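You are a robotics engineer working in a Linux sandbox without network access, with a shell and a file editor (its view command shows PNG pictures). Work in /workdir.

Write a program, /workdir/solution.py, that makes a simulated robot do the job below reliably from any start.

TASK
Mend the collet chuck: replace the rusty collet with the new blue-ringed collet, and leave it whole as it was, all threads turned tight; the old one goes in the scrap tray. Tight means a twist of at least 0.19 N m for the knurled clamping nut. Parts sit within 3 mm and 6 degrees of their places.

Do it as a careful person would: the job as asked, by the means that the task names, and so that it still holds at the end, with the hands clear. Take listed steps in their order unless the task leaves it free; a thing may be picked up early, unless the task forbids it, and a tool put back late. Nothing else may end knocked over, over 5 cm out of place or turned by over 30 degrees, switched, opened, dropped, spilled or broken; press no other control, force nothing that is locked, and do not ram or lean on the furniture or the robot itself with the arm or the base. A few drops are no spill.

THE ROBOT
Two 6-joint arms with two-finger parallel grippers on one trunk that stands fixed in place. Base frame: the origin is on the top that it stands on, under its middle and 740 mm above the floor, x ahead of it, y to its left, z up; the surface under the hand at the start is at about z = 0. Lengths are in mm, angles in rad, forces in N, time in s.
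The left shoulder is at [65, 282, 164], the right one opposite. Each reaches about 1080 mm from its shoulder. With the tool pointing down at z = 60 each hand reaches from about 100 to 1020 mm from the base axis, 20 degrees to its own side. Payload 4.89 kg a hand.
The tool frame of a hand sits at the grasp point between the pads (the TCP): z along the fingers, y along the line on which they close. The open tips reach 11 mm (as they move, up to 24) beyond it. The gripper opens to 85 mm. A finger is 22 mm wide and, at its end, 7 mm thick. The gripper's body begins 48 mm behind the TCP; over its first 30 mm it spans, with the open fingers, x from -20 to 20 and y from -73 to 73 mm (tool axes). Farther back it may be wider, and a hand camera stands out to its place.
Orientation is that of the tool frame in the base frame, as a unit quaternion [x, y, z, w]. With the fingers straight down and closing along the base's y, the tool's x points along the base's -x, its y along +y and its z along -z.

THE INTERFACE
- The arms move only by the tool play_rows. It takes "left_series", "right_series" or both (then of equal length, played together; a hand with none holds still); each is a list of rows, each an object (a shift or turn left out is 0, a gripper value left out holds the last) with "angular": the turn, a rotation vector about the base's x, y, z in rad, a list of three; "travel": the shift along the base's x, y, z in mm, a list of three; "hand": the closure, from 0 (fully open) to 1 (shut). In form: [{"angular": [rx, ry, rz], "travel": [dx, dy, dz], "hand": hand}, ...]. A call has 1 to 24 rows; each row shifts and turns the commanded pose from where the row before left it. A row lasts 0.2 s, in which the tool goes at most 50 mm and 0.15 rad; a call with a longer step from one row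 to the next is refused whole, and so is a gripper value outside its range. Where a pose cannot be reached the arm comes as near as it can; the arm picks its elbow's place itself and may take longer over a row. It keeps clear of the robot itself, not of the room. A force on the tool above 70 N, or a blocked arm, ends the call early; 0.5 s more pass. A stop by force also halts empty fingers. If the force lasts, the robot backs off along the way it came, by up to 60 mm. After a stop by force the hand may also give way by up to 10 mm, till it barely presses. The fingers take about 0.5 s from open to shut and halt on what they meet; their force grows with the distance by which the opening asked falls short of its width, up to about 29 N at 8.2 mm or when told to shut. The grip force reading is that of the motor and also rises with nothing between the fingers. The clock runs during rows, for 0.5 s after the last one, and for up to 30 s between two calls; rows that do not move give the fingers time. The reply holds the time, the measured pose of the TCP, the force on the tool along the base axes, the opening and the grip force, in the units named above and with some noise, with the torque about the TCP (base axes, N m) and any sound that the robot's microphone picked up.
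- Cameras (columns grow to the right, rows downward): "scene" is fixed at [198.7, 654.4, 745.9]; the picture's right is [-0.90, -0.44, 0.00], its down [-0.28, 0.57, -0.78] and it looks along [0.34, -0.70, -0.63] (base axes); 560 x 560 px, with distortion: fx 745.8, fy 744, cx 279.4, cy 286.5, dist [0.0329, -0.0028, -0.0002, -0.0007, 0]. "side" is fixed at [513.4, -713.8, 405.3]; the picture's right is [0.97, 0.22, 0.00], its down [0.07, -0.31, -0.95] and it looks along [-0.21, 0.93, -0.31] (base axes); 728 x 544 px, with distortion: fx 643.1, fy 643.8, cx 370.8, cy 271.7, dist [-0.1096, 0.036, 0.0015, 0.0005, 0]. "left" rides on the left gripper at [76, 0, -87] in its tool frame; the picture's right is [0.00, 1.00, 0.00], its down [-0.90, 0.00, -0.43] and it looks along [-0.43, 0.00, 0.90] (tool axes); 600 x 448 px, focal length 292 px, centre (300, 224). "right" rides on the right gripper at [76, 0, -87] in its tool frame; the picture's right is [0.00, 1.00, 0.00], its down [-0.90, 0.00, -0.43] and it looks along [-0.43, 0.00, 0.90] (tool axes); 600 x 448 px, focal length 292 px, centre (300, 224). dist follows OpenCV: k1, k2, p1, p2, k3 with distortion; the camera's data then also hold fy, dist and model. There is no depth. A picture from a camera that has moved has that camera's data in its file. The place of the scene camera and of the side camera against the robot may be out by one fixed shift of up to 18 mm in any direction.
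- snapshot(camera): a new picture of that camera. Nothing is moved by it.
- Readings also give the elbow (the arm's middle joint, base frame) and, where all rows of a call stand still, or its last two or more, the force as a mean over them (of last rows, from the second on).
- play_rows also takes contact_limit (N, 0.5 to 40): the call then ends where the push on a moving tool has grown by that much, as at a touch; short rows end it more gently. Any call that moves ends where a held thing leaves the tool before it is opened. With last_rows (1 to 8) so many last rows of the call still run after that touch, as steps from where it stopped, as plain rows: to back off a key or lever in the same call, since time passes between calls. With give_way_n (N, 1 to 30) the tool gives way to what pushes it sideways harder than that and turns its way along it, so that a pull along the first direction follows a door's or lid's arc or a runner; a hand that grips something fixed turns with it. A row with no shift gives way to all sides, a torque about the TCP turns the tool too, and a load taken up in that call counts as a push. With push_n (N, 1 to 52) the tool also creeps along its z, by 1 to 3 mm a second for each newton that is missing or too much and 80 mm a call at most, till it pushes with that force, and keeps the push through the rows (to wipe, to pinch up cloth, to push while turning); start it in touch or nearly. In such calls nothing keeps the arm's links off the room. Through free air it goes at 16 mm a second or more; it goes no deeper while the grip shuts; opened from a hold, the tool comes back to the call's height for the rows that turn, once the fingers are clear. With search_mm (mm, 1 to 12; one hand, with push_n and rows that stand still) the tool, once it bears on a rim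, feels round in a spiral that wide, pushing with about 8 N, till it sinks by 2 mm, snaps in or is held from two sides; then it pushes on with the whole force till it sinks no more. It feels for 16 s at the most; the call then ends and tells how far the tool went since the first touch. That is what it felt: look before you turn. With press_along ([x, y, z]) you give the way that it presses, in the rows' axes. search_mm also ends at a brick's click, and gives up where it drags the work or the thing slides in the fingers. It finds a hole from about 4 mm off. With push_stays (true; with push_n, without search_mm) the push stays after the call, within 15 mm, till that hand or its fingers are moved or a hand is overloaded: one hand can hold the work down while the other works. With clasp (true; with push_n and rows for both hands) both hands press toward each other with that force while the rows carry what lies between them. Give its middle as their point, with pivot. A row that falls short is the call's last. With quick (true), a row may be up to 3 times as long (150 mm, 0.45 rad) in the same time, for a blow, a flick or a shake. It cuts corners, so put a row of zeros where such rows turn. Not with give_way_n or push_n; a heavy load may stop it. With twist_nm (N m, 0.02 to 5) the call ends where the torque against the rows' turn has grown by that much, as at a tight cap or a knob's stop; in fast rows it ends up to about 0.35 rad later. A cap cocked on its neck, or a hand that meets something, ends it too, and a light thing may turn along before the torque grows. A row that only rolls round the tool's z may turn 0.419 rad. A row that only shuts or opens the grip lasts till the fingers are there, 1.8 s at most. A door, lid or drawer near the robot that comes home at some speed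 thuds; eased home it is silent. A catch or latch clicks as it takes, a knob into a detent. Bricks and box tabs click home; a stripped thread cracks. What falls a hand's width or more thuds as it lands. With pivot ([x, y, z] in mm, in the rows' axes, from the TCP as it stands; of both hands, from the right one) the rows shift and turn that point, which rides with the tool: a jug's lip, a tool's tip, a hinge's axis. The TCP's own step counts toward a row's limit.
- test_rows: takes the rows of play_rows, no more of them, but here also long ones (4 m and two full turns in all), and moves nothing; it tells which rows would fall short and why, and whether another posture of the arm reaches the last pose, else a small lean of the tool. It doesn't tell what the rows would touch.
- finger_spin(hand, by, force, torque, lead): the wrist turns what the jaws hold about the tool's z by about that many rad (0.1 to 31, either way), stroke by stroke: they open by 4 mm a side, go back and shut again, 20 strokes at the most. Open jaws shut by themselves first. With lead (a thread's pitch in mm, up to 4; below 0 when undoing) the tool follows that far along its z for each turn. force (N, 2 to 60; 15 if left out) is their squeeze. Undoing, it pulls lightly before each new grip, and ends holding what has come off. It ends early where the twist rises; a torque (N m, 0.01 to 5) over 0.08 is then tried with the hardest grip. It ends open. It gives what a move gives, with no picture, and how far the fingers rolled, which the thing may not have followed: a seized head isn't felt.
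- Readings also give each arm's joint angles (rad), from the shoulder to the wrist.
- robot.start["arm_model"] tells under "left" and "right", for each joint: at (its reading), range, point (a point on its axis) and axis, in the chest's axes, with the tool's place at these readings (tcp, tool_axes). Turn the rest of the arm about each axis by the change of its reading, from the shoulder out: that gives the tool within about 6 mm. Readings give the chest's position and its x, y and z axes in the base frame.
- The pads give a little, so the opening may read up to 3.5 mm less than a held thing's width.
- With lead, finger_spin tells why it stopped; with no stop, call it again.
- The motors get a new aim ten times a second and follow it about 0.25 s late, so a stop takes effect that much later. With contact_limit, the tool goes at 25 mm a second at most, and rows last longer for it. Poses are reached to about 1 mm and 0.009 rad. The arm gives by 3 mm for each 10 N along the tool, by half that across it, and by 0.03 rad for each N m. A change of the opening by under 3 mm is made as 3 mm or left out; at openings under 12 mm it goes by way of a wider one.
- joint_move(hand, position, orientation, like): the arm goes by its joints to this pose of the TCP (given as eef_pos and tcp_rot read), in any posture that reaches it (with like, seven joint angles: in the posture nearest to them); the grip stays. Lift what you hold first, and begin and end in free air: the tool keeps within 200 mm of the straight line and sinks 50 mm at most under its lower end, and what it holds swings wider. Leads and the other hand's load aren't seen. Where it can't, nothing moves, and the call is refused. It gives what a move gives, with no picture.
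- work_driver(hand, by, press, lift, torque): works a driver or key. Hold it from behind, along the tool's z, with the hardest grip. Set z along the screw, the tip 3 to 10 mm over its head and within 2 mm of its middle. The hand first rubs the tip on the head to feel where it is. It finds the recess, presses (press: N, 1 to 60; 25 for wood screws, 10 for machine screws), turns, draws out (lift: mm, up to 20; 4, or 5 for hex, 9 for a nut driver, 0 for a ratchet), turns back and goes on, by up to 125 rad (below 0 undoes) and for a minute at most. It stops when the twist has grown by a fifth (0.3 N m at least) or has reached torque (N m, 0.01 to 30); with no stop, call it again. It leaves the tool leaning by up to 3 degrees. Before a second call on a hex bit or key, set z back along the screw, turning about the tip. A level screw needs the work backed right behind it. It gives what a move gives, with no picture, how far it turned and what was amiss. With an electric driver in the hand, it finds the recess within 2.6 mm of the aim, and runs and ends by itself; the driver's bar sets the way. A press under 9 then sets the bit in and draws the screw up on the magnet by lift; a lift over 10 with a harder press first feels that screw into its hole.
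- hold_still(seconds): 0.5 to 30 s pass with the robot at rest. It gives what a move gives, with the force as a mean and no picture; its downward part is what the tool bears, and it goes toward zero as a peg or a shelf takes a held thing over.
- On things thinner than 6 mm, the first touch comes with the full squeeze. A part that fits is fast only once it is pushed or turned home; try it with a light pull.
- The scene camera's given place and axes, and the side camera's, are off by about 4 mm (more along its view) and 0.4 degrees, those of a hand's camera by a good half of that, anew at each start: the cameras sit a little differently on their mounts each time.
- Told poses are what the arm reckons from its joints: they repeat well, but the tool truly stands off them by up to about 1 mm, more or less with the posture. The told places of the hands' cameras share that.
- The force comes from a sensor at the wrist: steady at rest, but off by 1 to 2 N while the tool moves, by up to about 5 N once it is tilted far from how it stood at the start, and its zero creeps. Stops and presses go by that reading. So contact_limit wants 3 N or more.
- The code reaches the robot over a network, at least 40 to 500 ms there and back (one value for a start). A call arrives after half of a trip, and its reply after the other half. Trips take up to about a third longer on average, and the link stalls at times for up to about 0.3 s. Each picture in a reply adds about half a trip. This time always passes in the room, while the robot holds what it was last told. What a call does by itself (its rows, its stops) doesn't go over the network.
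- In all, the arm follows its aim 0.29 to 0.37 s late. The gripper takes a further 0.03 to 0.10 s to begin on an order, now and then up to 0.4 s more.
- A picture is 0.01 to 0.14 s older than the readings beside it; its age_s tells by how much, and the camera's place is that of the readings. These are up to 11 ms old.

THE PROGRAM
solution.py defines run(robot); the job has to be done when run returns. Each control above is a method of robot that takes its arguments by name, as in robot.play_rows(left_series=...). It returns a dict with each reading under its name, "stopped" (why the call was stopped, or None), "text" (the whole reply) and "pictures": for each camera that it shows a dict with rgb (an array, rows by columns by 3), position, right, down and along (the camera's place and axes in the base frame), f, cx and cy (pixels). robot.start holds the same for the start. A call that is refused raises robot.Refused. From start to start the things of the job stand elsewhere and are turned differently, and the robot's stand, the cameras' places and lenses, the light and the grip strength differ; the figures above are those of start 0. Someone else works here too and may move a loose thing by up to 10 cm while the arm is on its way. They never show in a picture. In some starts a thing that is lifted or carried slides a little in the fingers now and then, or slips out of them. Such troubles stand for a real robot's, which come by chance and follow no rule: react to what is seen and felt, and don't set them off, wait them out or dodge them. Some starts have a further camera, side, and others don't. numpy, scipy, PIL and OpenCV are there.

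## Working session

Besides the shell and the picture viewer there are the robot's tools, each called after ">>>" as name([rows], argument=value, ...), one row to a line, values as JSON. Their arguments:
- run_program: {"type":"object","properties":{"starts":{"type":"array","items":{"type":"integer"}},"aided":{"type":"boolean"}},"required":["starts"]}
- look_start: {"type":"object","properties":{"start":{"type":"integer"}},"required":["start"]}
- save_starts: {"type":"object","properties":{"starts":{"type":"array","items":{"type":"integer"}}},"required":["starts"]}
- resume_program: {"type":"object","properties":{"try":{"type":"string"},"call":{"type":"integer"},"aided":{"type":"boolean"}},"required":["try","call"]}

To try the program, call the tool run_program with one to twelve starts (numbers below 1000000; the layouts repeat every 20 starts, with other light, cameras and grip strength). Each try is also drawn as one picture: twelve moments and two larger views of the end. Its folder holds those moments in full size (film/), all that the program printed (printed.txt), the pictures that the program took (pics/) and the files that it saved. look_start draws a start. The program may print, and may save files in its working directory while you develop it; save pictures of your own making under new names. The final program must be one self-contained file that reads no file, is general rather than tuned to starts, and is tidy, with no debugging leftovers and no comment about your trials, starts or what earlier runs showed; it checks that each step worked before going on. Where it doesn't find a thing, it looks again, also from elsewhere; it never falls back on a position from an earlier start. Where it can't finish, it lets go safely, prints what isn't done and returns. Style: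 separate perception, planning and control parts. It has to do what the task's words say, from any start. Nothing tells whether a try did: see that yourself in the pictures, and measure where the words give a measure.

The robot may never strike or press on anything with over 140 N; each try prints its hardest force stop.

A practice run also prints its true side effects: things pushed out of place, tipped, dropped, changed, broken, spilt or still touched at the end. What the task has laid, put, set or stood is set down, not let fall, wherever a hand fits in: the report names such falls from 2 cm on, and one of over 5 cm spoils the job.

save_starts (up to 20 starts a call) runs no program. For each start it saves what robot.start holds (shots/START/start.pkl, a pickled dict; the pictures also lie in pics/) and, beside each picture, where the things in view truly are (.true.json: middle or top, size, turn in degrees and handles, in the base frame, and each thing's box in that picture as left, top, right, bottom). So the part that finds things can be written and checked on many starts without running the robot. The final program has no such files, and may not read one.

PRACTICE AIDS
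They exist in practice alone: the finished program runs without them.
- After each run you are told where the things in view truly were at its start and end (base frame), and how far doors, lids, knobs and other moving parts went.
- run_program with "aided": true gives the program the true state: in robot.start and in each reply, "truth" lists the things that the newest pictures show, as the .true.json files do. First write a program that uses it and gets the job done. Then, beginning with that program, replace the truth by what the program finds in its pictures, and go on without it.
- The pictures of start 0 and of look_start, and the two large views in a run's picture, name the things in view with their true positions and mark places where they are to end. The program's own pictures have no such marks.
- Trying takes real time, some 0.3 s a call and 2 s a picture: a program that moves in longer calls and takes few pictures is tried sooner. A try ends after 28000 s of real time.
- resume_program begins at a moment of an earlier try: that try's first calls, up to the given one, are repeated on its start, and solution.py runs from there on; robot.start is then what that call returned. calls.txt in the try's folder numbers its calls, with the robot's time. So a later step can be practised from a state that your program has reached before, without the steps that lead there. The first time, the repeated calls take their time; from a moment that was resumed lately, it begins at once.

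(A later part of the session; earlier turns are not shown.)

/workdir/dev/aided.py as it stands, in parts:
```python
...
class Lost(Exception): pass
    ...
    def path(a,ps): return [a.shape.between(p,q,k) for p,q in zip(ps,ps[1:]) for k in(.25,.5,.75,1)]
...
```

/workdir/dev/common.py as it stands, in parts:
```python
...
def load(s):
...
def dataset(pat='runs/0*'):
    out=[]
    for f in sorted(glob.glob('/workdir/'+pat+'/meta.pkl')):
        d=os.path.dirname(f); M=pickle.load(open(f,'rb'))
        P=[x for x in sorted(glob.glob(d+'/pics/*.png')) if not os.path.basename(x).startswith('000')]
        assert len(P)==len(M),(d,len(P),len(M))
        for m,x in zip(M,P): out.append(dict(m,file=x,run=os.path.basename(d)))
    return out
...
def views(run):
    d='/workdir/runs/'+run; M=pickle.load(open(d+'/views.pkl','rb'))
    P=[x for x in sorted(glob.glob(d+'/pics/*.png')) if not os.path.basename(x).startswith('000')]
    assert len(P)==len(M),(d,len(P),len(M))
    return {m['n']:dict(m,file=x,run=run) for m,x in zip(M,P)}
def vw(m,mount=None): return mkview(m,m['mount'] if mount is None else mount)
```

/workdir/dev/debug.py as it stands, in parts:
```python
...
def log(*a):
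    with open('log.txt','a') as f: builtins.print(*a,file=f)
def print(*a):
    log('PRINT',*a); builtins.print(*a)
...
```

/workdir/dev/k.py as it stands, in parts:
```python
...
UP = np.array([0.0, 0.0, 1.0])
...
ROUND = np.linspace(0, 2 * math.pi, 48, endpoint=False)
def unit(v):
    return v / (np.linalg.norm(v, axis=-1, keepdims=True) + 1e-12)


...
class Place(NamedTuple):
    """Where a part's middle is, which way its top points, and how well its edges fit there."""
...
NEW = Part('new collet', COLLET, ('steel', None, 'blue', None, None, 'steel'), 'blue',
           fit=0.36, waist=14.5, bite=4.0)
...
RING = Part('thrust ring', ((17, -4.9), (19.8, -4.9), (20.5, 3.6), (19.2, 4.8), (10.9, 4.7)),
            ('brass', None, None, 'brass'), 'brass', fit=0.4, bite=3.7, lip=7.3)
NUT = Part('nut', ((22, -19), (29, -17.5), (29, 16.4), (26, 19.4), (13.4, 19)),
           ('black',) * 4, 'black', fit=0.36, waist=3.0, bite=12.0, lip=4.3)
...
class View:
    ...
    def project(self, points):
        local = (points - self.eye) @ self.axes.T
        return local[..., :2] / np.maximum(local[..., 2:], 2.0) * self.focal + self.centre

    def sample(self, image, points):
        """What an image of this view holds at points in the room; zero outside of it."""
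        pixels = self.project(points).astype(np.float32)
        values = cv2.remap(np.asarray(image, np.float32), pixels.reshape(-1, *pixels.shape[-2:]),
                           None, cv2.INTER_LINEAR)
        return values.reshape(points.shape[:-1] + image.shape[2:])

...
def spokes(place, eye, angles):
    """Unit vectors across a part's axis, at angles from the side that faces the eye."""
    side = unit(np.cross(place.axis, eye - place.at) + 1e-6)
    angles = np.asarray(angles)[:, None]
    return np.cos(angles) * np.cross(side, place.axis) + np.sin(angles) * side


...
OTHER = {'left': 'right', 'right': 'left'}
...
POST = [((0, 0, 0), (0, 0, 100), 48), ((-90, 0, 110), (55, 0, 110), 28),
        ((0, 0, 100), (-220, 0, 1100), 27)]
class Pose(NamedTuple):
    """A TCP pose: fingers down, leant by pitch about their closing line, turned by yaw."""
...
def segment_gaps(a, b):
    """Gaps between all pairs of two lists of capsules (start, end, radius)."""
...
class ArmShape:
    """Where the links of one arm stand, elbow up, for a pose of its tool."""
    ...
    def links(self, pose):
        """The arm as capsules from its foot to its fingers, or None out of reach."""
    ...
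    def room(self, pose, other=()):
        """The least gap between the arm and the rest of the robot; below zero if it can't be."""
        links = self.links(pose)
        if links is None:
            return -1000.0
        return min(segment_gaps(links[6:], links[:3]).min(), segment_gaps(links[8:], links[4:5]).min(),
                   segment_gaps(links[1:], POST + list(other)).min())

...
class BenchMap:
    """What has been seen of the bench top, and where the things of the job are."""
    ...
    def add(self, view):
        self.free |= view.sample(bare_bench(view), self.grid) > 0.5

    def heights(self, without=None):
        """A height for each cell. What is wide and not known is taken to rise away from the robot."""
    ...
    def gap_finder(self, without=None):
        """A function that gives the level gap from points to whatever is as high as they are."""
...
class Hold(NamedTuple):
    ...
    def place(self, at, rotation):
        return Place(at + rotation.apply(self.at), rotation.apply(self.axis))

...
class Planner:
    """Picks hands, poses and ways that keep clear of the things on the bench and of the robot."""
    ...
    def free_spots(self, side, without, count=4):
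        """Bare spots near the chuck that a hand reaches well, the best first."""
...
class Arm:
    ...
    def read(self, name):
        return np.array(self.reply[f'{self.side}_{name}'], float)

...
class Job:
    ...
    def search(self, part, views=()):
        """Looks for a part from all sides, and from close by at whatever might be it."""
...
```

```bash
cd /workdir; ls dev; grep -n "find_tray\|find_loose\|calibrate\|is_bare" runs/017_start1/log.txt | cut -c1-160; cat > dev/t30.py <<'E'
import sys; sys.path.insert(0,'dev')
from common import *
from k import *
V=views('017_start1'); b=BenchMap()
for n,m in V.items():
    if 'views_from' in m['who']: b.add(vw(m))
b.chuck=np.array([320,50.]); b.tray=Place(np.array([291,-218,4.]))
b.parts={NEW:Place(np.array([136,147,22.])),NUT:Place(np.array([190,-65,19.])),RING:Place(np.array([320,50,94.]))}
d,T=load(1)
sh={s:ArmShape(d['arm_model'][s],np.array(d['chest position'])) for s in OTHER}
P=Planner(sh,b); sp=P.free_spots('left',RING); print(sp, b.gap_finder(RING)(np.array(sp)))
h=b.heights(RING); cv2.imwrite('pics/h.png',cv2.resize(np.hstack([np.clip(h*2,0,255),b.free*255]).astype(np.uint8),None,fx=1,fy=1))
E
python3 dev/t30.py
```

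```text
a.jpg
aided.py
build.sh
common.py
debug.py
drops.py
ev.py
k.py
lib0.py
lint.py
m.py
m_scene0.jpg
m_scene1.jpg
m_side0.jpg
m_side1.jpg
mont.py
prof.py
shape.py
shape2.py
src_016
t.py
t2.py
t3.py
t4.py
6:      find_tray  [289.0, -220.0, 4.0] tilt 0.00 fit 0.83  (0.2s)
10:      find_tray  [292.0, -217.0, 4.0] tilt 0.00 fit 0.97  (0.2s)
14:      find_tray  [289.0, -220.0, 4.0] tilt 0.00 fit 0.92  (0.2s)
18:      find_tray  [292.0, -217.0, 4.0] tilt 0.00 fit 0.98  (0.3s)
34:      calibrate  [[0.7124, 1.1378, -0.2916, -0.0031, -0.0004, -0.0], [319.3228, 50.4694]]  (0.6s)
52:      calibrate  [[-1.144, 1.9133, -2.8959, -0.0027, 0.0002, -0.0001], [319.6373, 50.8499]]  (0.6s)
57:      find_loose new collet [135.8, 147.4, 22.0] tilt 0.00 fit 0.61  col 0.98 (0.3s)
78:      is_bare  True  (0.0s)
85:      find_loose nut [189.7, -64.3, 19.0] tilt 0.00 fit 0.65  col 1.00 (0.6s)
[array([226., 188.,   0.]), array([424., -82.,   0.]), array([442., 170.,   0.]), array([ 118., -154.,    0.])] [79.08839  80.381386 83.999985 86.390686]
```

View /workdir/pics/h.png

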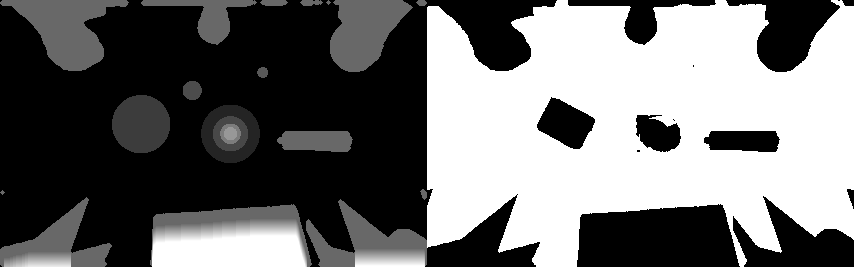

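```bash
cd /workdir; cat > dev/L.sh <<'E'
#!/bin/bash
# L.sh run pattern count
awk -v p="$2" -v n="$3" -v k="${4:-1}" '$0~p{c++} c>=k&&n>0&&$0!~/LOOK/{print;n--}' runs/$1/log.txt | sed -E 's/ Tz [-0-9.]+//; s/thrust //; s/\([0-9.]+s\)//; s/stopped in row [0-9]+ \([a-z]+ hand\): /!/; s/^ +/  /; s/reach_for\///; s/go\/travel\///; s/, /,/g' | cut -c1-130
E
chmod +x dev/L.sh; dev/L.sh 017_start19 "put in the new" 48; echo; dev/L.sh 017_start0 DROP 24 2
```

```text
PRINT Done: put in the new collet.
146 r move 373.0 [269.3,49.3,167.2] 0.79 0.0 F [0.0,0.7,-0.7] w 68.3  
147 r move 375.1 [161.8,21.1,168.2] 0.79 -0.0 F [0.2,0.4,-0.6] w 68.3  
148 r move 377.1 [161.3,22.1,79.0] 0.79 0.0 F [0.0,0.3,-0.3] w 68.3  
  find_loose ring [161.3,21.8,4.7] tilt 0.00 fit 0.64  col 1.00 
150 r close_in/move 378.9 [161.5,22.1,59.6] 0.79 -0.0 F [-0.2,0.9,-0.1] w 68.3  
151 r close_in/feel_to 381.2 [161.4,22.0,23.6] 0.79 -0.0 F [-0.1,0.2,-0.3] w 68.3  
  find_loose ring [161.1,21.7,4.7] tilt 0.00 fit 0.58  col 1.00 
153 r run/fetch/grip 382.8 [161.4,22.0,23.7] 0.79 -0.0 F [-0.3,0.2,-0.5] w 40.9  
155 r move 386.1 [160.8,22.0,134.0] 0.79 0.0 F [0.5,0.6,-0.9] w 40.9  
DROP ring rho 32 in
156 r move 389.9 [258.8,47.9,135.5] 0.79 -0.0 F [-0.1,0.8,-0.1] w 0.0  
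PRINT The ring: it slipped out of the fingers.
157 r run/recover/grip 391.2 [258.8,47.9,135.5] 0.79 -0.0 F [0.2,0.6,0.0] w 68.3  
158 r recover/back_off/move 393.2 [258.8,47.9,189.7] 0.79 -0.0 F [0.1,0.5,-0.4] w 68.3  
  TRUE brass ring [67.0,-51.0,5.0] yaw 9.0 tilt 0
  find_on_chuck ring None  
  find_loose ring None  
161 r move 395.8 [259.1,47.9,168.2] 0.79 -0.0 F [0.3,0.6,-0.3] w 85.1  
  find_on_chuck ring None  
  find_loose ring None  
164 r move 399.6 [259.2,48.0,168.1] 1.57 0.0 F [0.1,0.6,0.2] w 85.1  
  find_on_chuck ring None  
  find_loose ring [68.5,-53.3,4.7] tilt 0.00 fit 0.79  col 1.00 
167 r move 405.6 [90.8,-54.0,168.1] -3.13 -0.3 F [0.0,-0.2,0.3] w 68.3  
168 r move 407.6 [91.0,-52.4,78.9] -3.14 -0.31 F [-0.1,-0.3,0.4] w 68.3  
  find_loose ring [68.0,-52.0,4.7] tilt 0.00 fit 0.77  col 1.00 
170 r close_in/move 409.3 [84.4,-52.0,60.5] 3.14 -0.3 F [0.1,-0.2,0.2] w 68.3  
171 r close_in/feel_to 411.6 [74.2,-52.1,25.6] 3.14 -0.3 F [0.2,-0.7,0.2] w 68.3  
  find_loose ring [67.8,-52.0,4.7] tilt 0.00 fit 0.72  col 1.00 
173 r run/fetch/grip 413.7 [74.3,-52.1,25.9] -3.14 -0.3 F [0.4,-0.6,0.2] w 40.0  
175 r move 416.5 [74.4,-52.0,89.0] -3.14 -0.3 F [-0.2,0.2,-0.6] w 40.0  
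176 r move 420.3 [156.6,-88.2,88.0] 1.96 -0.3 F [-0.5,1.3,-0.7] w 40.0  
  find_held ring [153.5,-80.2,66.4] tilt 0.01 fit 0.64 d [-0.7,2.1,-0.7] col 1.00 
  is_bare  True  
178 r set_aside/stand_on/move 422.4 [156.8,-89.9,88.8] 1.96 -0.29 F [-0.6,1.2,-0.8] w 40.0  
179 r set_aside/stand_on/feel_to 426.8 [157.0,-89.2,25.9] 1.96 -0.29 F [-0.5,1.4,0.2] w 40.0  !the force on the tool changed by as
180 r stand_on/let_go/grip 427.9 [157.0,-89.2,25.9] 1.96 -0.29 F [-0.7,1.3,-0.2] w 68.0  
181 r let_go/back_off/move 429.8 [163.2,-104.5,78.6] 1.96 -0.29 F [0.0,1.4,-0.3] w 68.0  
  TRUE brass ring [155.0,-82.0,5.0] yaw -56.0 tilt 0
  find_loose ring [154.3,-82.4,4.7] tilt 0.00 fit 0.74  col 1.00 
184 r move 432.6 [163.0,-104.5,168.2] 1.96 -0.29 F [-0.5,0.6,0.0] w 68.0  
185 r move 436.3 [154.5,-82.1,168.1] 1.18 -0.01 F [0.1,0.5,-0.4] w 68.0  
186 r move 438.2 [154.5,-82.3,79.3] 1.18 0.0 F [0.3,0.3,0.0] w 68.0  
  find_loose ring [154.4,-82.3,4.7] tilt 0.00 fit 0.72  col 1.00 
188 r close_in/move 440.0 [154.5,-82.6,59.7] 1.18 0.0 F [0.1,0.6,0.0] w 68.0  
189 r close_in/feel_to 442.3 [154.3,-82.4,23.3] 1.18 0.01 F [0.2,0.7,0.2] w 68.0  
  find_loose ring [154.4,-82.1,4.7] tilt 0.00 fit 0.73  col 1.00 

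DROP ring rho 58 in
154 l move 414.4 [305.3,78.2,135.4] -0.7 -0.0 F [-0.6,0.4,-0.1] w 0.0  
PRINT The ring: it slipped out of the fingers.
155 l run/recover/grip 415.9 [305.4,78.2,135.4] -0.7 -0.0 F [-0.3,0.6,-0.2] w 68.5  
156 l recover/back_off/move 417.9 [305.2,78.2,190.7] -0.7 -0.0 F [-0.4,0.7,-0.3] w 68.8  
  TRUE brass ring [351.0,161.0,5.0] yaw 12.0 tilt 180
  find_on_chuck ring None  
  find_loose ring [350.7,160.0,4.7] tilt 0.00 fit 0.68  col 1.00 
159 l move 424.0 [350.6,160.1,168.1] -1.97 -0.0 F [-0.5,-0.1,-0.1] w 68.8  
160 l move 426.1 [350.1,159.9,78.6] -1.97 0.0 F [-0.2,0.4,-0.2] w 68.5  
  find_loose ring [350.5,159.4,4.7] tilt 0.00 fit 0.54  col 0.49 
162 l close_in/move 428.2 [350.6,159.9,59.0] -1.96 -0.0 F [-0.3,0.5,-0.4] w 68.5  
163 l close_in/feel_to 430.6 [351.0,159.1,24.8] -1.96 -0.0 F [0.0,0.4,-0.1] w 68.5  
  find_loose ring [350.7,160.0,4.7] tilt 3.14 fit 0.62  col 0.43 
165 l back_off/move 433.6 [351.0,159.0,79.4] -1.96 -0.0 F [-0.4,0.6,-0.6] w 68.8  
167 l move 436.1 [350.4,159.1,167.3] -1.96 -0.0 F [-0.3,0.4,-0.5] w 68.8  
168 l move 441.7 [385.4,173.0,167.8] -0.16 0.59 F [0.1,-1.9,0.4] w 68.8  
169 l move 445.0 [395.9,178.5,167.4] 0.39 0.77 F [0.1,-2.9,1.7] w 68.8  
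170 l move 447.2 [395.8,178.5,65.0] 0.39 0.77 F [0.3,-3.4,2.0] w 68.5  
  find_loose ring None  
173 l move 450.8 [395.5,178.6,168.0] 0.39 0.77 F [0.8,-3.0,1.2] w 85.1  
174 l move 454.5 [350.2,159.9,167.6] 0.0 0.0 F [-0.5,0.7,-0.3] w 85.1  
  find_loose ring [350.8,160.1,4.7] tilt 0.00 fit 0.72  col 1.00 
177 l move 461.1 [350.9,160.1,167.9] -1.97 -0.0 F [-0.3,-0.2,-0.2] w 68.5  
```

```bash
cd /workdir; grep -B7 -A3 "stopped on its way" runs/017_start6/log.txt | grep -v LOOK| cut -c1-190; grep -B3 "did not get round" runs/017_start6/log.txt | cut -c1-170 | head -12;  grep -B3 "did not get round" runs/017_start8/log.txt | cut -c1-170 | head -8; dev/L.sh 017_start5 "put in the new" 12
```

```text
349   CANNOT left [319. 394. 340.] 0.44 0.0 12
350   CANNOT left [319. 394. 340.] 0.44 0.0 19
351   CANNOT left [398. 386. 340.] 0.3 0.0 12
352   CANNOT left [398. 386. 340.] 0.3 0.0 19
353   CANNOT left [317. 459. 340.] 0.69 0.0 13
354   CANNOT left [317. 459. 340.] 0.69 0.0 20
356 r go/travel/move 692.0 [212.8, 25.5, 119.7] 1.57 0.33 F [7.3, -6.3, 12.2] Tz 0.26 w 69.7  stopped in row 4 (left hand): the force on the tool passed its limit at 83 
PRINT The thrust ring: the right hand was stopped on its way.
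357 r run/recover/grip 693.0 [212.2, 25.7, 117.8] 1.57 0.33 F [7.3, -6.7, 10.4] Tz 0.25 w 69.1  
358 r recover/back_off/move 695.1 [212.2, 39.6, 164.1] 1.57 0.35 F [8.9, -13.9, -2.9] Tz 0.74 w 66.1  
PRINT The thrust ring: the right hand fell short of its pose.
      find_loose thrust ring [207.8, 5.1, 4.7] tilt 0.00 fit 0.57  col 1.00 (0.2s)
287 r reach_for/close_in/move 632.4 [207.4, 4.9, 59.8] -1.18 0.0 F [-0.5, 0.1, 0.8] Tz 0.03 w 68.4  
288 r reach_for/close_in/feel_to 634.6 [208.3, 5.0, 37.8] -1.18 0.01 F [-0.2, 0.2, 1.1] Tz 0.04 w 68.4  stopped in row 8 (right hand): the force on the tool changed by as
PRINT The thrust ring: the fingers did not get round it.
--
      find_loose thrust ring [207.9, 5.1, 4.7] tilt 0.00 fit 0.55  col 1.00 (0.2s)
309 r reach_for/close_in/move 649.1 [208.2, 4.8, 59.7] -1.57 -0.0 F [0.0, 0.5, 0.2] Tz 0.04 w 68.4  
310 r reach_for/close_in/feel_to 650.5 [208.3, 5.0, 52.3] -1.57 -0.0 F [-0.2, -0.3, 0.9] Tz 0.05 w 68.4  stopped in row 4 (right hand): the force on the tool changed by a
PRINT The thrust ring: the fingers did not get round it.
--
      find_loose thrust ring [208.1, 5.1, 4.7] tilt 0.00 fit 0.68  col 1.00 (0.2s)
338 r reach_for/close_in/move 682.3 [207.3, 23.2, 61.2] 1.56 0.3 F [0.0, 0.9, 0.8] Tz 0.01 w 68.4  
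      find_loose thrust ring [237.4, -117.9, 4.7] tilt 0.00 fit 0.69  col 1.00 (0.3s)
141 l reach_for/close_in/move 381.3 [237.5, -117.9, 59.6] 0.39 -0.0 F [0.7, 0.5, 0.2] Tz -0.01 w 68.1  
142 l reach_for/close_in/feel_to 383.8 [237.7, -118.4, 28.5] 0.39 -0.01 F [-0.7, 0.9, 2.2] Tz -0.01 w 68.1  stopped in row 8 (left hand): the force on the tool changed by
PRINT The thrust ring: the fingers did not get round it.
--
      find_loose thrust ring [237.7, -118.9, 4.7] tilt 0.00 fit 0.70  col 1.00 (0.3s)
154 r reach_for/close_in/move 408.5 [237.4, -118.7, 59.4] 0.4 -0.0 F [0.6, -0.1, 0.4] Tz 0.01 w 68.1  
155 r reach_for/close_in/feel_to 411.0 [237.4, -118.9, 28.9] 0.4 -0.0 F [0.5, 0.4, 0.9] Tz 0.03 w 68.1  stopped in row 8 (right hand): the force on the tool changed by as
PRINT Done: put in the new collet.
144 r travel/travel/move 354.9 [267.9,-577.0,639.7] -1.19 0.01 F [-0.1,-0.1,-0.5] w 85.3  
146 l move 356.2 [170.2,-0.5,168.5] -0.79 -0.0 F [0.5,-0.1,-0.2] w 68.5  
147 l move 359.6 [140.1,-224.2,167.5] -0.39 -0.3 F [-0.2,0.6,-0.4] w 68.5  
148 l move 361.5 [140.8,-223.8,78.5] -0.39 -0.3 F [-0.3,0.2,-0.1] w 68.5  
  find_loose ring [160.7,-231.8,4.7] tilt 0.00 fit 0.71  col 1.00 
150 l close_in/move 363.2 [145.0,-225.3,60.4] -0.39 -0.3 F [-0.2,0.9,-0.1] w 68.5  
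151 l close_in/feel_to 365.4 [154.7,-229.6,25.6] -0.39 -0.3 F [-0.6,0.8,-0.4] w 68.5  
  find_loose ring [161.0,-231.8,4.7] tilt 0.00 fit 0.71  col 1.00 
153 l run/fetch/grip 367.5 [154.6,-229.6,25.9] -0.39 -0.29 F [-0.5,0.7,-0.3] w 40.7  
154   CANNOT left [ 221. -257.   26.] -0.79 -0.3 6
155   CANNOT left [ 221. -257.   26.] -0.79 -0.3 9
```

```bash
cd /workdir; cat >> dev/common.py <<'E'

def tplace(m,key):
    import k
    for t in m.get('truth',[]):
        if key in t['name']: return t
def crop(v,at,mm=40,size=200):
    c=v.project(np.array(at,float)); r=mm*v.focal/((np.array(at)-v.eye)@v.axes[2]); s=size/(2*r)
    M=np.array([[s,0,size/2-s*c[0]],[0,s,size/2-s*c[1]]])
    return cv2.warpAffine(v.rgb[:,:,::-1],M,(size,size),flags=cv2.INTER_CUBIC),M
def sheet(ims,cols,out):
    while len(ims)%cols: ims.append(np.zeros_like(ims[0]))
    cv2.imwrite(out,np.vstack([np.hstack(ims[i:i+cols]) for i in range(0,len(ims),cols)]))
E
cat > dev/t31.py <<'E'
import sys; sys.path.insert(0,'dev')
from common import *
from k import *
ims=[]
for run,ns in (('017_start0',[157,161,164,171,175]),('017_start19',[149,152,165,169,172,187,190]),('017_start12',None),('017_start11',None),('017_start6',None)):
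    V=views(run)
    if ns is None: ns=[n for n,m in V.items() if tplace(m,'brass') and tplace(m,'brass')['tilt']>20][:4]
    for n in ns:
        m=V[n]; t=tplace(m,'brass'); v=vw(m); im,_=crop(v,t['centre'])
        cv2.putText(im,f"{run[9:]}:{n} t{t['tilt']}",(3,14),0,0.45,(0,255,255),1); ims.append(im)
sheet(ims,6,'pics/a.png'); print(t)
E
python3 dev/t31.py; grep -n -B6 -A4 "left hand fell short" runs/017_start6/log.txt | grep -v LOOK | cut -c1-170; grep -B1 "fell short" runs/017_start17/log.txt | grep -v "LOOK\|PRINT\|^--" | cut -c1-170
```

```text
{'name': 'brass thrust ring', 'centre': [208.0, 5.0, 5.0], 'size': [41.0, 41.0, 9.0], 'yaw': 98.0, 'tilt': 180, 'foot_top_z': [0.0, 9.0]}
269-248 l go/travel/move 606.2 [173.8, 40.7, 64.1] -0.78 -0.77 F [-0.7, 1.3, 0.8] Tz -0.01 w 68.4  
271-      find_loose thrust ring [206.1, 8.2, 4.7] tilt 0.00 fit 0.55  col 1.00 (0.3s)
272-PRINT The thrust ring: it does not stay in its place.
273-250 l run/recover/grip 607.9 [173.8, 40.7, 64.2] -0.78 -0.77 F [-0.6, 1.3, 0.7] Tz -0.03 w 68.4  
274-251 l recover/back_off/move 609.1 [169.5, 44.3, 69.6] -0.78 -0.77 F [-0.7, 1.2, 0.1] Tz -0.02 w 68.4  
275:PRINT The thrust ring: the left hand fell short of its pose.
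277-      find_loose thrust ring [205.8, 8.6, 4.7] tilt 0.00 fit 0.56  col 1.00 (0.2s)
278-253   CANNOT left [206.   9.  24.] -1.57 0.0 9
279-254   CANNOT left [206.   9.  24.] -1.57 0.0 14
241 l recover/back_off/move 596.8 [205.9, 47.1, 71.8] -0.78 -0.77 F [2.2, -1.2, -3.4] Tz -0.08 w 68.0  
294 l go/travel/move 656.6 [205.5, 47.4, 76.1] -0.79 -0.77 F [2.2, -1.4, -4.7] Tz -0.06 w 68.0  
296 l recover/back_off/move 658.9 [205.5, 47.4, 76.1] -0.79 -0.77 F [2.3, -1.1, -4.9] Tz -0.08 w 68.0  
327 l go/travel/move 694.5 [204.9, 47.9, 75.6] -0.79 -0.77 F [2.1, -0.9, -3.8] Tz -0.09 w 68.0  
329 l recover/back_off/move 696.7 [204.8, 47.9, 75.6] -0.79 -0.77 F [2.0, -0.9, -3.8] Tz -0.09 w 68.0  
332 l go/travel/move 699.0 [204.8, 47.9, 75.6] -0.79 -0.77 F [2.3, -1.1, -4.0] Tz -0.1 w 68.0  
334 l recover/back_off/move 701.3 [204.8, 48.0, 75.6] -0.79 -0.77 F [2.0, -1.0, -3.9] Tz -0.08 w 68.0  
```

View /workdir/pics/a.png

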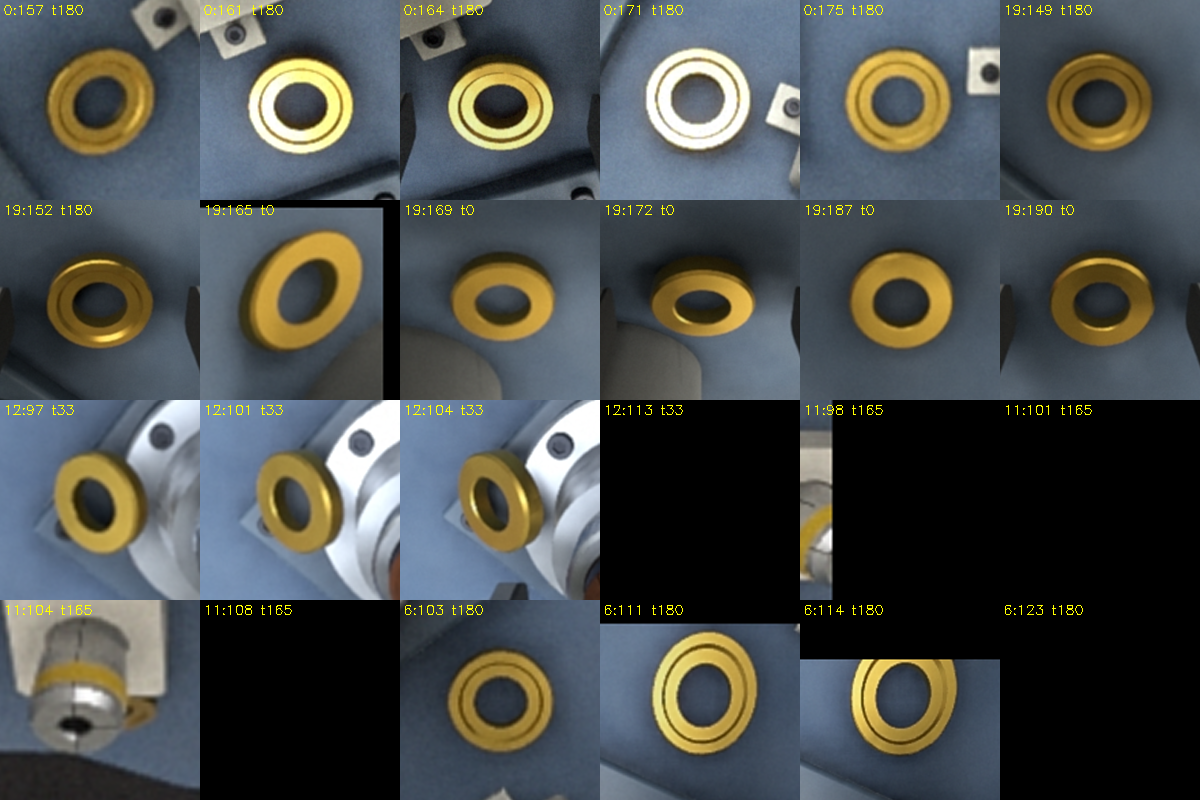

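```bash
cd /workdir; nproc; cat > dev/t32.py <<'E'
# collects ring sightings: (run, n, place, flipped)
import sys,re; sys.path.insert(0,'dev')
from common import *
from k import *
out=[]
for d in sorted(glob.glob('runs/01[3567]_*')):
    run=d[5:]
    try: V=views(run)
    except Exception as e: print(run,'skip'); continue
    n=None; seen=set()
    for l in open(d+'/log.txt'):
        if 'LOOK' in l: n=int(l.split()[0])
        g=re.search(r'(find_\w+) thrust ring (\[.*?\]) tilt ([\d.]+) fit ([\d.]+).*col ([\d.]+)',l)
        if g:
            m=V[n]; t=tplace(m,'brass'); at=np.array(eval(g[2]))
            key=(tuple(np.round(m['at']/8)),tuple(np.round(np.abs(m['quat'])*10)))
            if key in seen: continue
            seen.add(key)
            if t and np.linalg.norm(at-t['centre'])>4: print('off',run,n,at,t['centre'],t['tilt'],g[4],g[5]); continue
            out.append((m,g[1],at,t['tilt'] if t else 0,float(g[4]),float(g[5])))
pickle.dump(out,open('dev/rings.pkl','wb')); print(len(out),sum(o[3]>90 for o in out))
print([(o[0]['run'],o[0]['n'],o[3],o[5]) for o in out if o[5]<0.9])
E
python3 dev/t32.py | cut -c1-1200
cat > dev/t33.py <<'E'
import sys,re; sys.path.insert(0,'dev')
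from common import *
from k import *
def groove(view,place):
    face=place.axis*np.sign(place.axis@(view.eye-place.at))
    radii=np.arange(13.0,19.1,0.5)
    pts=place.at+4.2*face+radii[:,None,None]*spokes(place,view.eye,ROUND)
    light=np.log(view.sample(cv2.GaussianBlur(view.rgb.astype(np.float32),(0,0),0.5),pts).mean(-1)+10)
    dips=np.minimum(light[:-6],light[6:])-light[3:-3]
    return np.median(dips.max(0)), np.median(dips,axis=1).max(), ndimage.uniform_filter1d(dips,7,axis=1,mode='wrap').max(0).mean()
R=[]
for m,how,at,tilt,fit,col in pickle.load(open('dev/rings.pkl','rb')):
    v=vw(m); R.append((tilt>90,np.linalg.norm(v.eye-at),*groove(v,Place(at)),m['run'],m['n'],how))
for fl in (False,True):
  for lo,hi in((0,150),(150,200),(200,300),(300,900)):
    r=[x for x in R if x[0]==fl and lo<x[1]<=hi]
    if r:
        a=np.array([x[2:5] for x in r]); print(fl,lo,hi,len(r),*[np.percentile(a[:,i],[0,10,50,90,100]).round(3) for i in range(3)], (min if fl else max)(r,key=lambda x:x[4])[5:])
E
python3 dev/t33.py
```

```text
2
off 017_start11 120 [337.2 418.1   4.7] [337.0, 417.0, 9.0] 165 0.56 0.95
off 017_start11 167 [336.3 420.4   4.7] [337.0, 417.0, 9.0] 165 0.47 1.00
off 017_start12 97 [275.9 -46.1   4.7] [274.0, -36.0, 27.0] 33 0.45 0.88
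off 017_start12 151 [278.3 -33.6   4.7] [274.0, -36.0, 27.0] 33 0.42 1.00
off 017_start6 165 [205.7   8.4   4.7] [208.0, 5.0, 5.0] 180 0.54 1.00
off 017_start6 252 [205.8   8.6   4.7] [208.0, 5.0, 5.0] 180 0.56 1.00
off 017_start7 210 [174.3 103.2  62.4] [172.0, 99.0, 67.0] 180 0.51 1.00
264 84
[('016_start15', 104, 0, 0.83), ('017_start0', 161, 180, 0.49), ('017_start0', 164, 180, 0.43), ('017_start11', 183, 180, 0.85), ('017_start11', 186, 180, 0.8), ('017_start17', 146, 180, 0.82), ('017_start17', 149, 180, 0.62), ('017_start17', 160, 180, 0.74), ('017_start19', 203, 180, 0.63), ('017_start6', 156, 180, 0.87), ('017_start6', 159, 180, 0.54), ('017_start7', 104, 180, 0.35), ('017_start7', 162, 180, 0.77), ('017_start7', 177, 0, 0.34)]
False 0 150 87 [-0.015  0.001  0.007  0.012  0.019] [-0.03  -0.017 -0.007 -0.002  0.005] [-0.033 -0.021 -0.006  0.002  0.007] ('017_start19', 92, 'find_on_chuck')
False 150 200 81 [-0.001  0.001  0.005  0.009  0.014] [-0.016 -0.011 -0.006 -0.001  0.005] [-0.014 -0.009 -0.003  0.003  0.011] ('017_start8', 183, 'find_loose')
False 200 300 8 [0.    0.    0.006 0.009 0.011] [-0.003 -0.002  0.     0.001  0.001] [-0.001 -0.     0.001  0.004  0.005] ('016_start16', 167, 'find_loose')
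False 300 900 4 [0.004 0.006 0.009 0.009 0.01 ] [-0.003 -0.003 -0.003  0.002  0.004] [-0.012 -0.008  0.001  0.006  0.008] ('017_start7', 230, 'find_loose')
True 0 150 16 [-0.009  0.05   0.181  0.638  0.727] [-0.052 -0.01   0.173  0.633  0.727] [0.015 0.05  0.156 0.595 0.697] ('017_start19', 269, 'find_held')
True 150 200 43 [-0.006  0.009  0.169  0.572  0.89 ] [-0.069 -0.047  0.169  0.572  0.89 ] [-0.019  0.004  0.127  0.539  0.814] ('017_start3', 155, 'find_loose')
True 200 300 23 [0.    0.003 0.195 0.531 0.601] [-0.043 -0.014  0.186  0.521  0.597] [-0.038  0.004  0.188  0.46   0.636] ('017_start3', 614, 'find_loose')
True 300 900 2 [0.03  0.04  0.083 0.126 0.137] [0.01  0.021 0.066 0.111 0.122] [0.007 0.017 0.059 0.101 0.111] ('017_start7', 197, 'find_loose')
```

```bash
cd /workdir; cat >> dev/t33.py <<'E'
D=pickle.load(open('dev/rings.pkl','rb'))
low=sorted([i for i,x in enumerate(R) if x[0]],key=lambda i:R[i][2])[:14]
ims=[]
for i in low+[i for i,d in enumerate(D) if d[3]==0 and d[5]<0.9]+[i for i,d in enumerate(D) if d[3]==0 and d[1]=='find_held'][:2]:
    m,how,at,*_=D[i]; v=vw(m); im,M=crop(v,at,27)
    for u in v.project(at+4.2*UP+16*spokes(Place(at),v.eye,ROUND[::4])): cv2.circle(im,tuple(np.round(M@[*u,1]).astype(int).tolist()),1,(255,0,255),-1)
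    cv2.putText(im,f"{m['run'][9:]}:{m['n']} {R[i][2]:.3f} {how[5:]}",(3,14),0,0.45,(0,255,255),1); ims.append(im)
sheet(ims,6,'pics/a.png')
E
python3 dev/t33.py >/dev/null
```

```text
(no output)
```

View /workdir/pics/a.png

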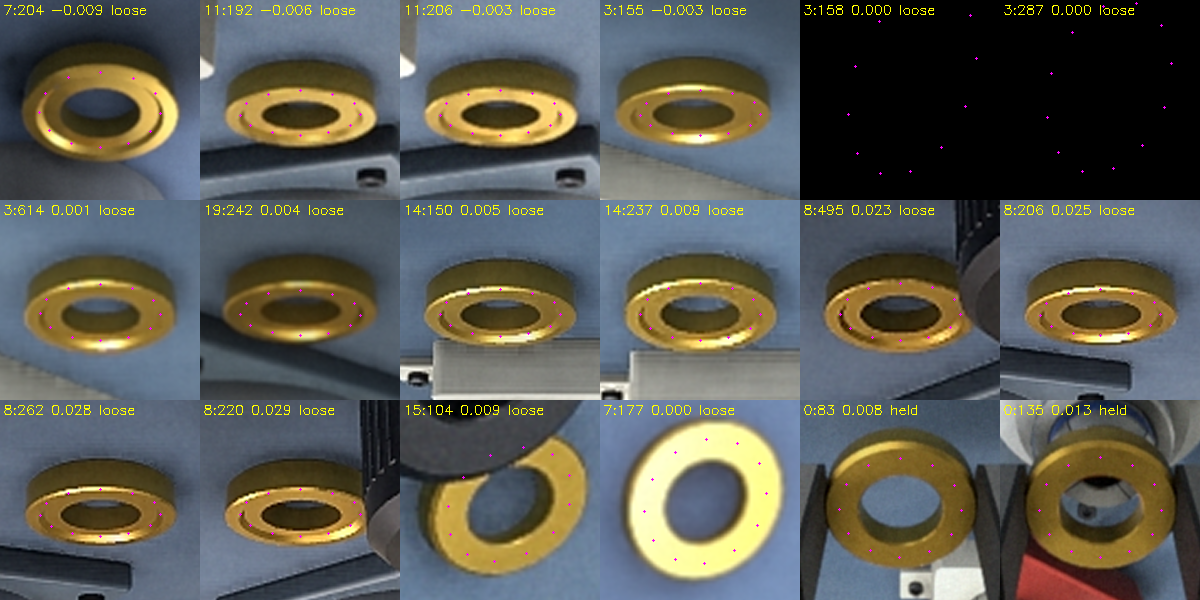

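```bash
cd /workdir; python3 - <<'E'
s=open('dev/common.py').read()
s=s.replace("""    P=[x for x in sorted(glob.glob(d+'/pics/*.png')) if not os.path.basename(x).startswith('000')]
    assert len(P)==len(M),(d,len(P),len(M))
    return {m""","""    P=[x for x in sorted(glob.glob(d+'/pics/*.png'),key=lambda x:int(os.path.basename(x).split('_')[0])) if not os.path.basename(x).startswith('000')]
    assert len(P)==len(M),(d,len(P),len(M))
    return {m""")
open('dev/common.py','w').write(s)
E
python3 dev/t32.py >/dev/null
cat > dev/t33.py <<'E'
import sys,re; sys.path.insert(0,'dev')
from common import *
from k import *
def groove(view,place):
    face=place.axis*np.sign(place.axis@(view.eye-place.at))
    radii=np.arange(13.0,19.1,0.5)
    pts=place.at+3.8*face+radii[:,None,None]*spokes(place,view.eye,ROUND)
    light=np.log(view.sample(cv2.GaussianBlur(view.rgb.astype(np.float32),(0,0),0.5),pts).mean(-1)+10)
    light=ndimage.uniform_filter1d(light,3,axis=1,mode='wrap')
    dips=(np.minimum(light[:-6],light[6:])-light[3:-3]).max(0)
    d2=(np.minimum(np.maximum.accumulate(light),np.maximum.accumulate(light[::-1])[::-1])-light)[3:-3].max(0)
    return np.percentile(dips,75),np.percentile(d2,50),np.percentile(d2,75)
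R=[]
for m,how,at,tilt,fit,col in pickle.load(open('dev/rings.pkl','rb')):
    v=vw(m); R.append((tilt>90,unit(v.eye-at)[2],*groove(v,Place(at)),m['run'],m['n'],how))
for fl in (False,True):
  for lo,hi in((0,.45),(.45,.6),(.6,.75),(.75,.85),(.85,1)):
    r=[x for x in R if x[0]==fl and lo<x[1]<=hi]
    if r:
        a=np.array([x[2:5] for x in r]); print(fl,lo,hi,len(r),*[np.percentile(a[:,i],[0,10,50,90,100]).round(3) for i in range(3)], (min if fl else max)(r,key=lambda x:x[2])[5:])
E
python3 dev/t33.py
```

```text
False 0.6 0.75 5 [0.004 0.005 0.007 0.011 0.011] [0.002 0.003 0.005 0.013 0.017] [0.006 0.006 0.013 0.025 0.032] ('017_start5', 149, 'find_loose')
False 0.75 0.85 91 [-0.001  0.004  0.008  0.016  0.023] [0.    0.002 0.007 0.014 0.021] [0.004 0.008 0.016 0.03  0.072] ('016_start15', 154, 'find_loose')
False 0.85 1 84 [0.001 0.004 0.007 0.014 0.019] [0.    0.001 0.006 0.015 0.022] [0.002 0.008 0.016 0.026 0.038] ('016_start15', 151, 'find_loose')
True 0 0.45 15 [0.002 0.011 0.046 0.063 0.075] [0.    0.    0.003 0.022 0.039] [0.004 0.015 0.05  0.067 0.075] ('017_start3', 614, 'find_loose')
True 0.45 0.6 5 [0.029 0.035 0.076 0.112 0.135] [0.002 0.003 0.008 0.022 0.025] [0.029 0.041 0.077 0.132 0.169] ('017_start14', 237, 'find_loose')
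True 0.6 0.75 2 [0.093 0.104 0.148 0.192 0.203] [0.007 0.011 0.027 0.044 0.048] [0.093 0.109 0.17  0.232 0.247] ('017_start7', 204, 'find_loose')
True 0.75 0.85 17 [0.07  0.139 0.268 0.82  0.942] [0.035 0.059 0.198 0.695 0.812] [0.085 0.168 0.351 0.949 1.076] ('017_start19', 269, 'find_held')
True 0.85 1 45 [0.124 0.194 0.413 0.704 1.013] [0.098 0.188 0.328 0.619 0.918] [0.159 0.243 0.449 0.756 1.033] ('017_start0', 157, 'find_loose')
```

```bash
cd /workdir; for p in "thrust ring" "new collet" "rusty collet" "nut"; do for f in find_loose find_on_chuck find_held find_in_tray; do echo -n "$p $f: "; grep -h "$f $p \[" runs/01[356]_*/log.txt | sed -E 's/.*fit ([0-9.]+).*/\1/' | sort -n | awk '{a[NR]=$1} END{print NR,a[1],a[2],a[3],a[int(NR/10)+1],a[int(NR/2)+1]}'; done; done; grep -c "None" runs/016_*/log.txt | tr '\n' ' '; cat dev/lint.py | head -30
```

```text
thrust ring find_loose: 49 0.58 0.69 0.69 0.69 0.72
thrust ring find_on_chuck: 55 0.59 0.60 0.61 0.62 0.66
thrust ring find_held: 31 0.61 0.62 0.64 0.64 0.68
thrust ring find_in_tray: 0     
new collet find_loose: 79 0.49 0.49 0.49 0.54 0.59
new collet find_on_chuck: 10 0.53 0.54 0.56 0.54 0.58
new collet find_held: 13 0.55 0.56 0.57 0.56 0.58
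new collet find_in_tray: 0     
rusty collet find_loose: 19 0.61 0.62 0.62 0.62 0.63
rusty collet find_on_chuck: 49 0.48 0.48 0.49 0.49 0.52
rusty collet find_held: 32 0.56 0.58 0.58 0.59 0.63
rusty collet find_in_tray: 22 0.56 0.58 0.59 0.59 0.62
nut find_loose: 41 0.55 0.55 0.55 0.57 0.61
nut find_on_chuck: 64 0.49 0.52 0.53 0.55 0.60
nut find_held: 32 0.54 0.54 0.55 0.55 0.59
nut find_in_tray: 0     
runs/016_start14/log.txt:0 runs/016_start15/log.txt:2 runs/016_start16/log.txt:19 runs/016_start17/log.txt:2 runs/016_start18/log.txt:0 runs/016_start19/log.txt:0 runs/016_start4/log.txt:1 runs/016_start9/log.txt:0 import sys,dis,builtins,types,re,ast
src=open(sys.argv[1]).read(); g={'__name__':'x'}; code=compile(src,'x','exec'); exec(code,g)
def walk(c):
    for i in dis.get_instructions(c):
        if i.opname=='LOAD_GLOBAL' and i.argval not in g and not hasattr(builtins,i.argval): print('UNDEFINED',i.argval,c.co_name)
    for k in c.co_consts:
        if isinstance(k,types.CodeType): walk(k)
walk(code)
T=ast.parse(src)
names={n.name for n in ast.walk(T) if isinstance(n,(ast.FunctionDef,ast.ClassDef))}|{k for k in g if not k.startswith('__')}
for n in names:
    if len(re.findall(r'\b'+n+r'\b',src))<2 and n not in('run',): print('unused',n)
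stored={n.attr for n in ast.walk(T) if isinstance(n,ast.Attribute) and isinstance(n.ctx,ast.Store)}|names|{n.target.id for n in ast.walk(T) if isinstance(n,ast.AnnAssign)}
for n in ast.walk(T):
    if isinstance(n,ast.Attribute) and ast.unparse(n.value) in('self','self.arm','arm','other','self.bench','self.planner','option','part','place','view','pose','hold','shape','job') and n.attr not in stored and n.attr!='_replace': print('ATTR?',n.attr,n.lineno)
for i,l in enumerate(src.split('\n')):
    if len(l)>112: print('long',i+1,len(l))
```

```bash
cd /workdir; grep CANNOT runs/017_start5/log.txt | head -60 | awk '{$1="";print}' | cut -c9-45 | uniq | head -30 | tr '\n' ';'; cat > dev/t34.py <<'E'
import sys; sys.path.insert(0,'dev')
from common import *
from k import *
for s,side,ps in ((6,'left',[((173.8,40.7,64),-.78,-.77),((169.5,44.3,69.6),-.78,-.77),((173.8,40.7,168),-.78,-.77)]),(17,'left',[((205.9,47.1,71.8),-.78,-.77),((205.9,47.1,120),-.78,-.77),((205.9,47.1,168),-.78,-.77)]),(5,'left',[((154.6,-229.6,26),-.39,-.3),((154.6,-229.6,90),-.39,-.3),((221,-257,26),-.79,-.3),((221,-257,90),-.79,-.3)])):
    d,T=load(s)
    sh={x:ArmShape(d['arm_model'][x],np.array(d['chest position'])) for x in OTHER}
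    o=sh['right'].links(Pose(np.array([267.9,-577,640]),-1.19))
    for at,y,p in ps:
        P=Pose(np.array(at,float),y,p); L=sh[side].links(P)
        g=segment_gaps(L[1:],POST)
        print(s,at,round(sh[side].room(P)),'self',segment_gaps(L[4:],L[:3]).min(1).round(),'post',g.min(1).round(),'other',round(segment_gaps(L,o).min()))
E
python3 dev/t34.py
```

```text
left [ 221. -257. 26.] -0.79 -0.3 6;left [ 221. -257. 26.] -0.79 -0.3 9;left [ 221. -257. 26.] -0.79 -0.3 17;left [ 223. -256. 26.] -1.18 -0.3 6;left [ 223. -256. 26.] -1.18 -0.3 9;left [ 223. -256. 26.] -1.18 -0.3 18;left [ 226. -255. 26.] -1.57 -0.3 7;left [ 226. -255. 26.] -1.57 -0.3 10;left [ 226. -255. 26.] -1.57 -0.3 19;left [ 229. -256. 26.] -1.96 -0.3 8;left [ 229. -256. 26.] -1.96 -0.3 11;left [ 229. -256. 26.] -1.96 -0.3 20;right [ 275. -273. 640.] 0.06 0.0 6;right [ 275. -273. 640.] 0.06 0.0 25;right [ 275. -273. 490.] 0.06 0.0 6;right [ 275. -273. 490.] 0.06 0.0 24;right [ 275. -273. 340.] 0.06 0.0 8;right [ 275. -273. 340.] 0.06 0.0 23;right [ 474. -269. 640.] 0.04 0.0 7;right [ 474. -269. 640.] 0.04 0.0 27;right [ 474. -269. 490.] 0.04 0.0 7;right [ 474. -269. 490.] 0.04 0.0 26;right [ 474. -269. 340.] 0.04 0.0 8;right [ 474. -269. 340.] 0.04 0.0 25;left [ 221. -267. 26.] 0.79 -0.3 7;right [ 275. -273. 640.] 0.06 0.0 6;right [ 275. -273. 640.] 0.06 0.0 25;right [ 275. -273. 490.] 0.06 0.0 6;right [ 275. -273. 490.] 0.06 0.0 24;right [ 275. -273. 340.] 0.06 0.0 8;Traceback (most recent call last):
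  File "/workdir/dev/t34.py", line 10, in <module>
    g=segment_gaps(L[1:],POST)
                   ~^^^^
TypeError: 'NoneType' object is not subscriptable
```

```bash
cd /workdir; sed -i 's/^        g=segment_gaps(L\[1:\],POST)/        if L is None: print(s,at,None); continue\n        g=segment_gaps(L[1:],POST)/' dev/t34.py; python3 dev/t34.py; grep -c CANNOT runs/016_*/log.txt | tr '\n' ' '; grep -B8 -m1 "left hand fell short" runs/017_start17/log.txt | cut -c1-120
```

```text
6 (173.8, 40.7, 64) None
6 (169.5, 44.3, 69.6) None
6 (173.8, 40.7, 168) 48 self [ 32.  68.  48. 146. 185. 247. 287.] post [241. 260. 332. 262. 156. 118.  92.  93.  63.  62.] other 293
17 (205.9, 47.1, 71.8) None
17 (205.9, 47.1, 120) None
17 (205.9, 47.1, 168) 44 self [ 32.  64.  44. 141. 180. 254. 294.] post [221. 244. 310. 282. 163. 141. 112. 109.  83.  91.] other 295
5 (154.6, -229.6, 26) 46 self [ 32. 282. 264. 338. 456. 475. 524.] post [281.  95.  68. 128.  68.  46. 156. 130. 156. 190.] other 39
5 (154.6, -229.6, 90) 56 self [ 32. 285. 265. 350. 450. 469. 514.] post [281. 126. 101. 151.  77.  56. 169. 137. 155. 178.] other 27
5 (221, -257, 26) 66 self [ 32. 285. 269. 330. 448. 505. 553.] post [262.  98.  66. 171. 111.  89. 197. 160. 234. 264.] other 7
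5 (221, -257, 90) 89 self [ 32. 287. 270. 342. 442. 501. 546.] post [262. 120.  89. 200. 136. 115. 215. 163. 234. 253.] other -2
runs/016_start14/log.txt:0 runs/016_start15/log.txt:0 runs/016_start16/log.txt:0 runs/016_start17/log.txt:0 runs/016_start18/log.txt:0 runs/016_start19/log.txt:0 runs/016_start4/log.txt:0 runs/016_start9/log.txt:2 236 l go/travel/move 586.5 [246.0, 7.3, 168.4] -1.57 0.0 F [0.4, -0.5, -1.8] Tz -0.02 w 68.0  
237 l go/travel/move 591.2 [211.8, 41.9, 168.6] -0.79 -0.77 F [3.2, -1.2, -3.8] Tz -0.14 w 68.0  
238 l go/travel/move 593.5 [211.0, 41.4, 64.1] -0.78 -0.77 F [1.7, -1.1, -3.5] Tz -0.05 w 68.0  
239   LOOK left
      find_loose thrust ring [243.3, 9.7, 4.7] tilt 0.00 fit 0.56  col 1.00 (0.2s)
PRINT The thrust ring: it does not stay in its place.
240 l run/recover/grip 595.4 [211.0, 41.4, 64.1] -0.78 -0.77 F [1.7, -1.0, -3.5] Tz -0.05 w 68.0  
241 l recover/back_off/move 596.8 [205.9, 47.1, 71.8] -0.78 -0.77 F [2.2, -1.2, -3.4] Tz -0.08 w 68.0  
PRINT The thrust ring: the left hand fell short of its pose.
```

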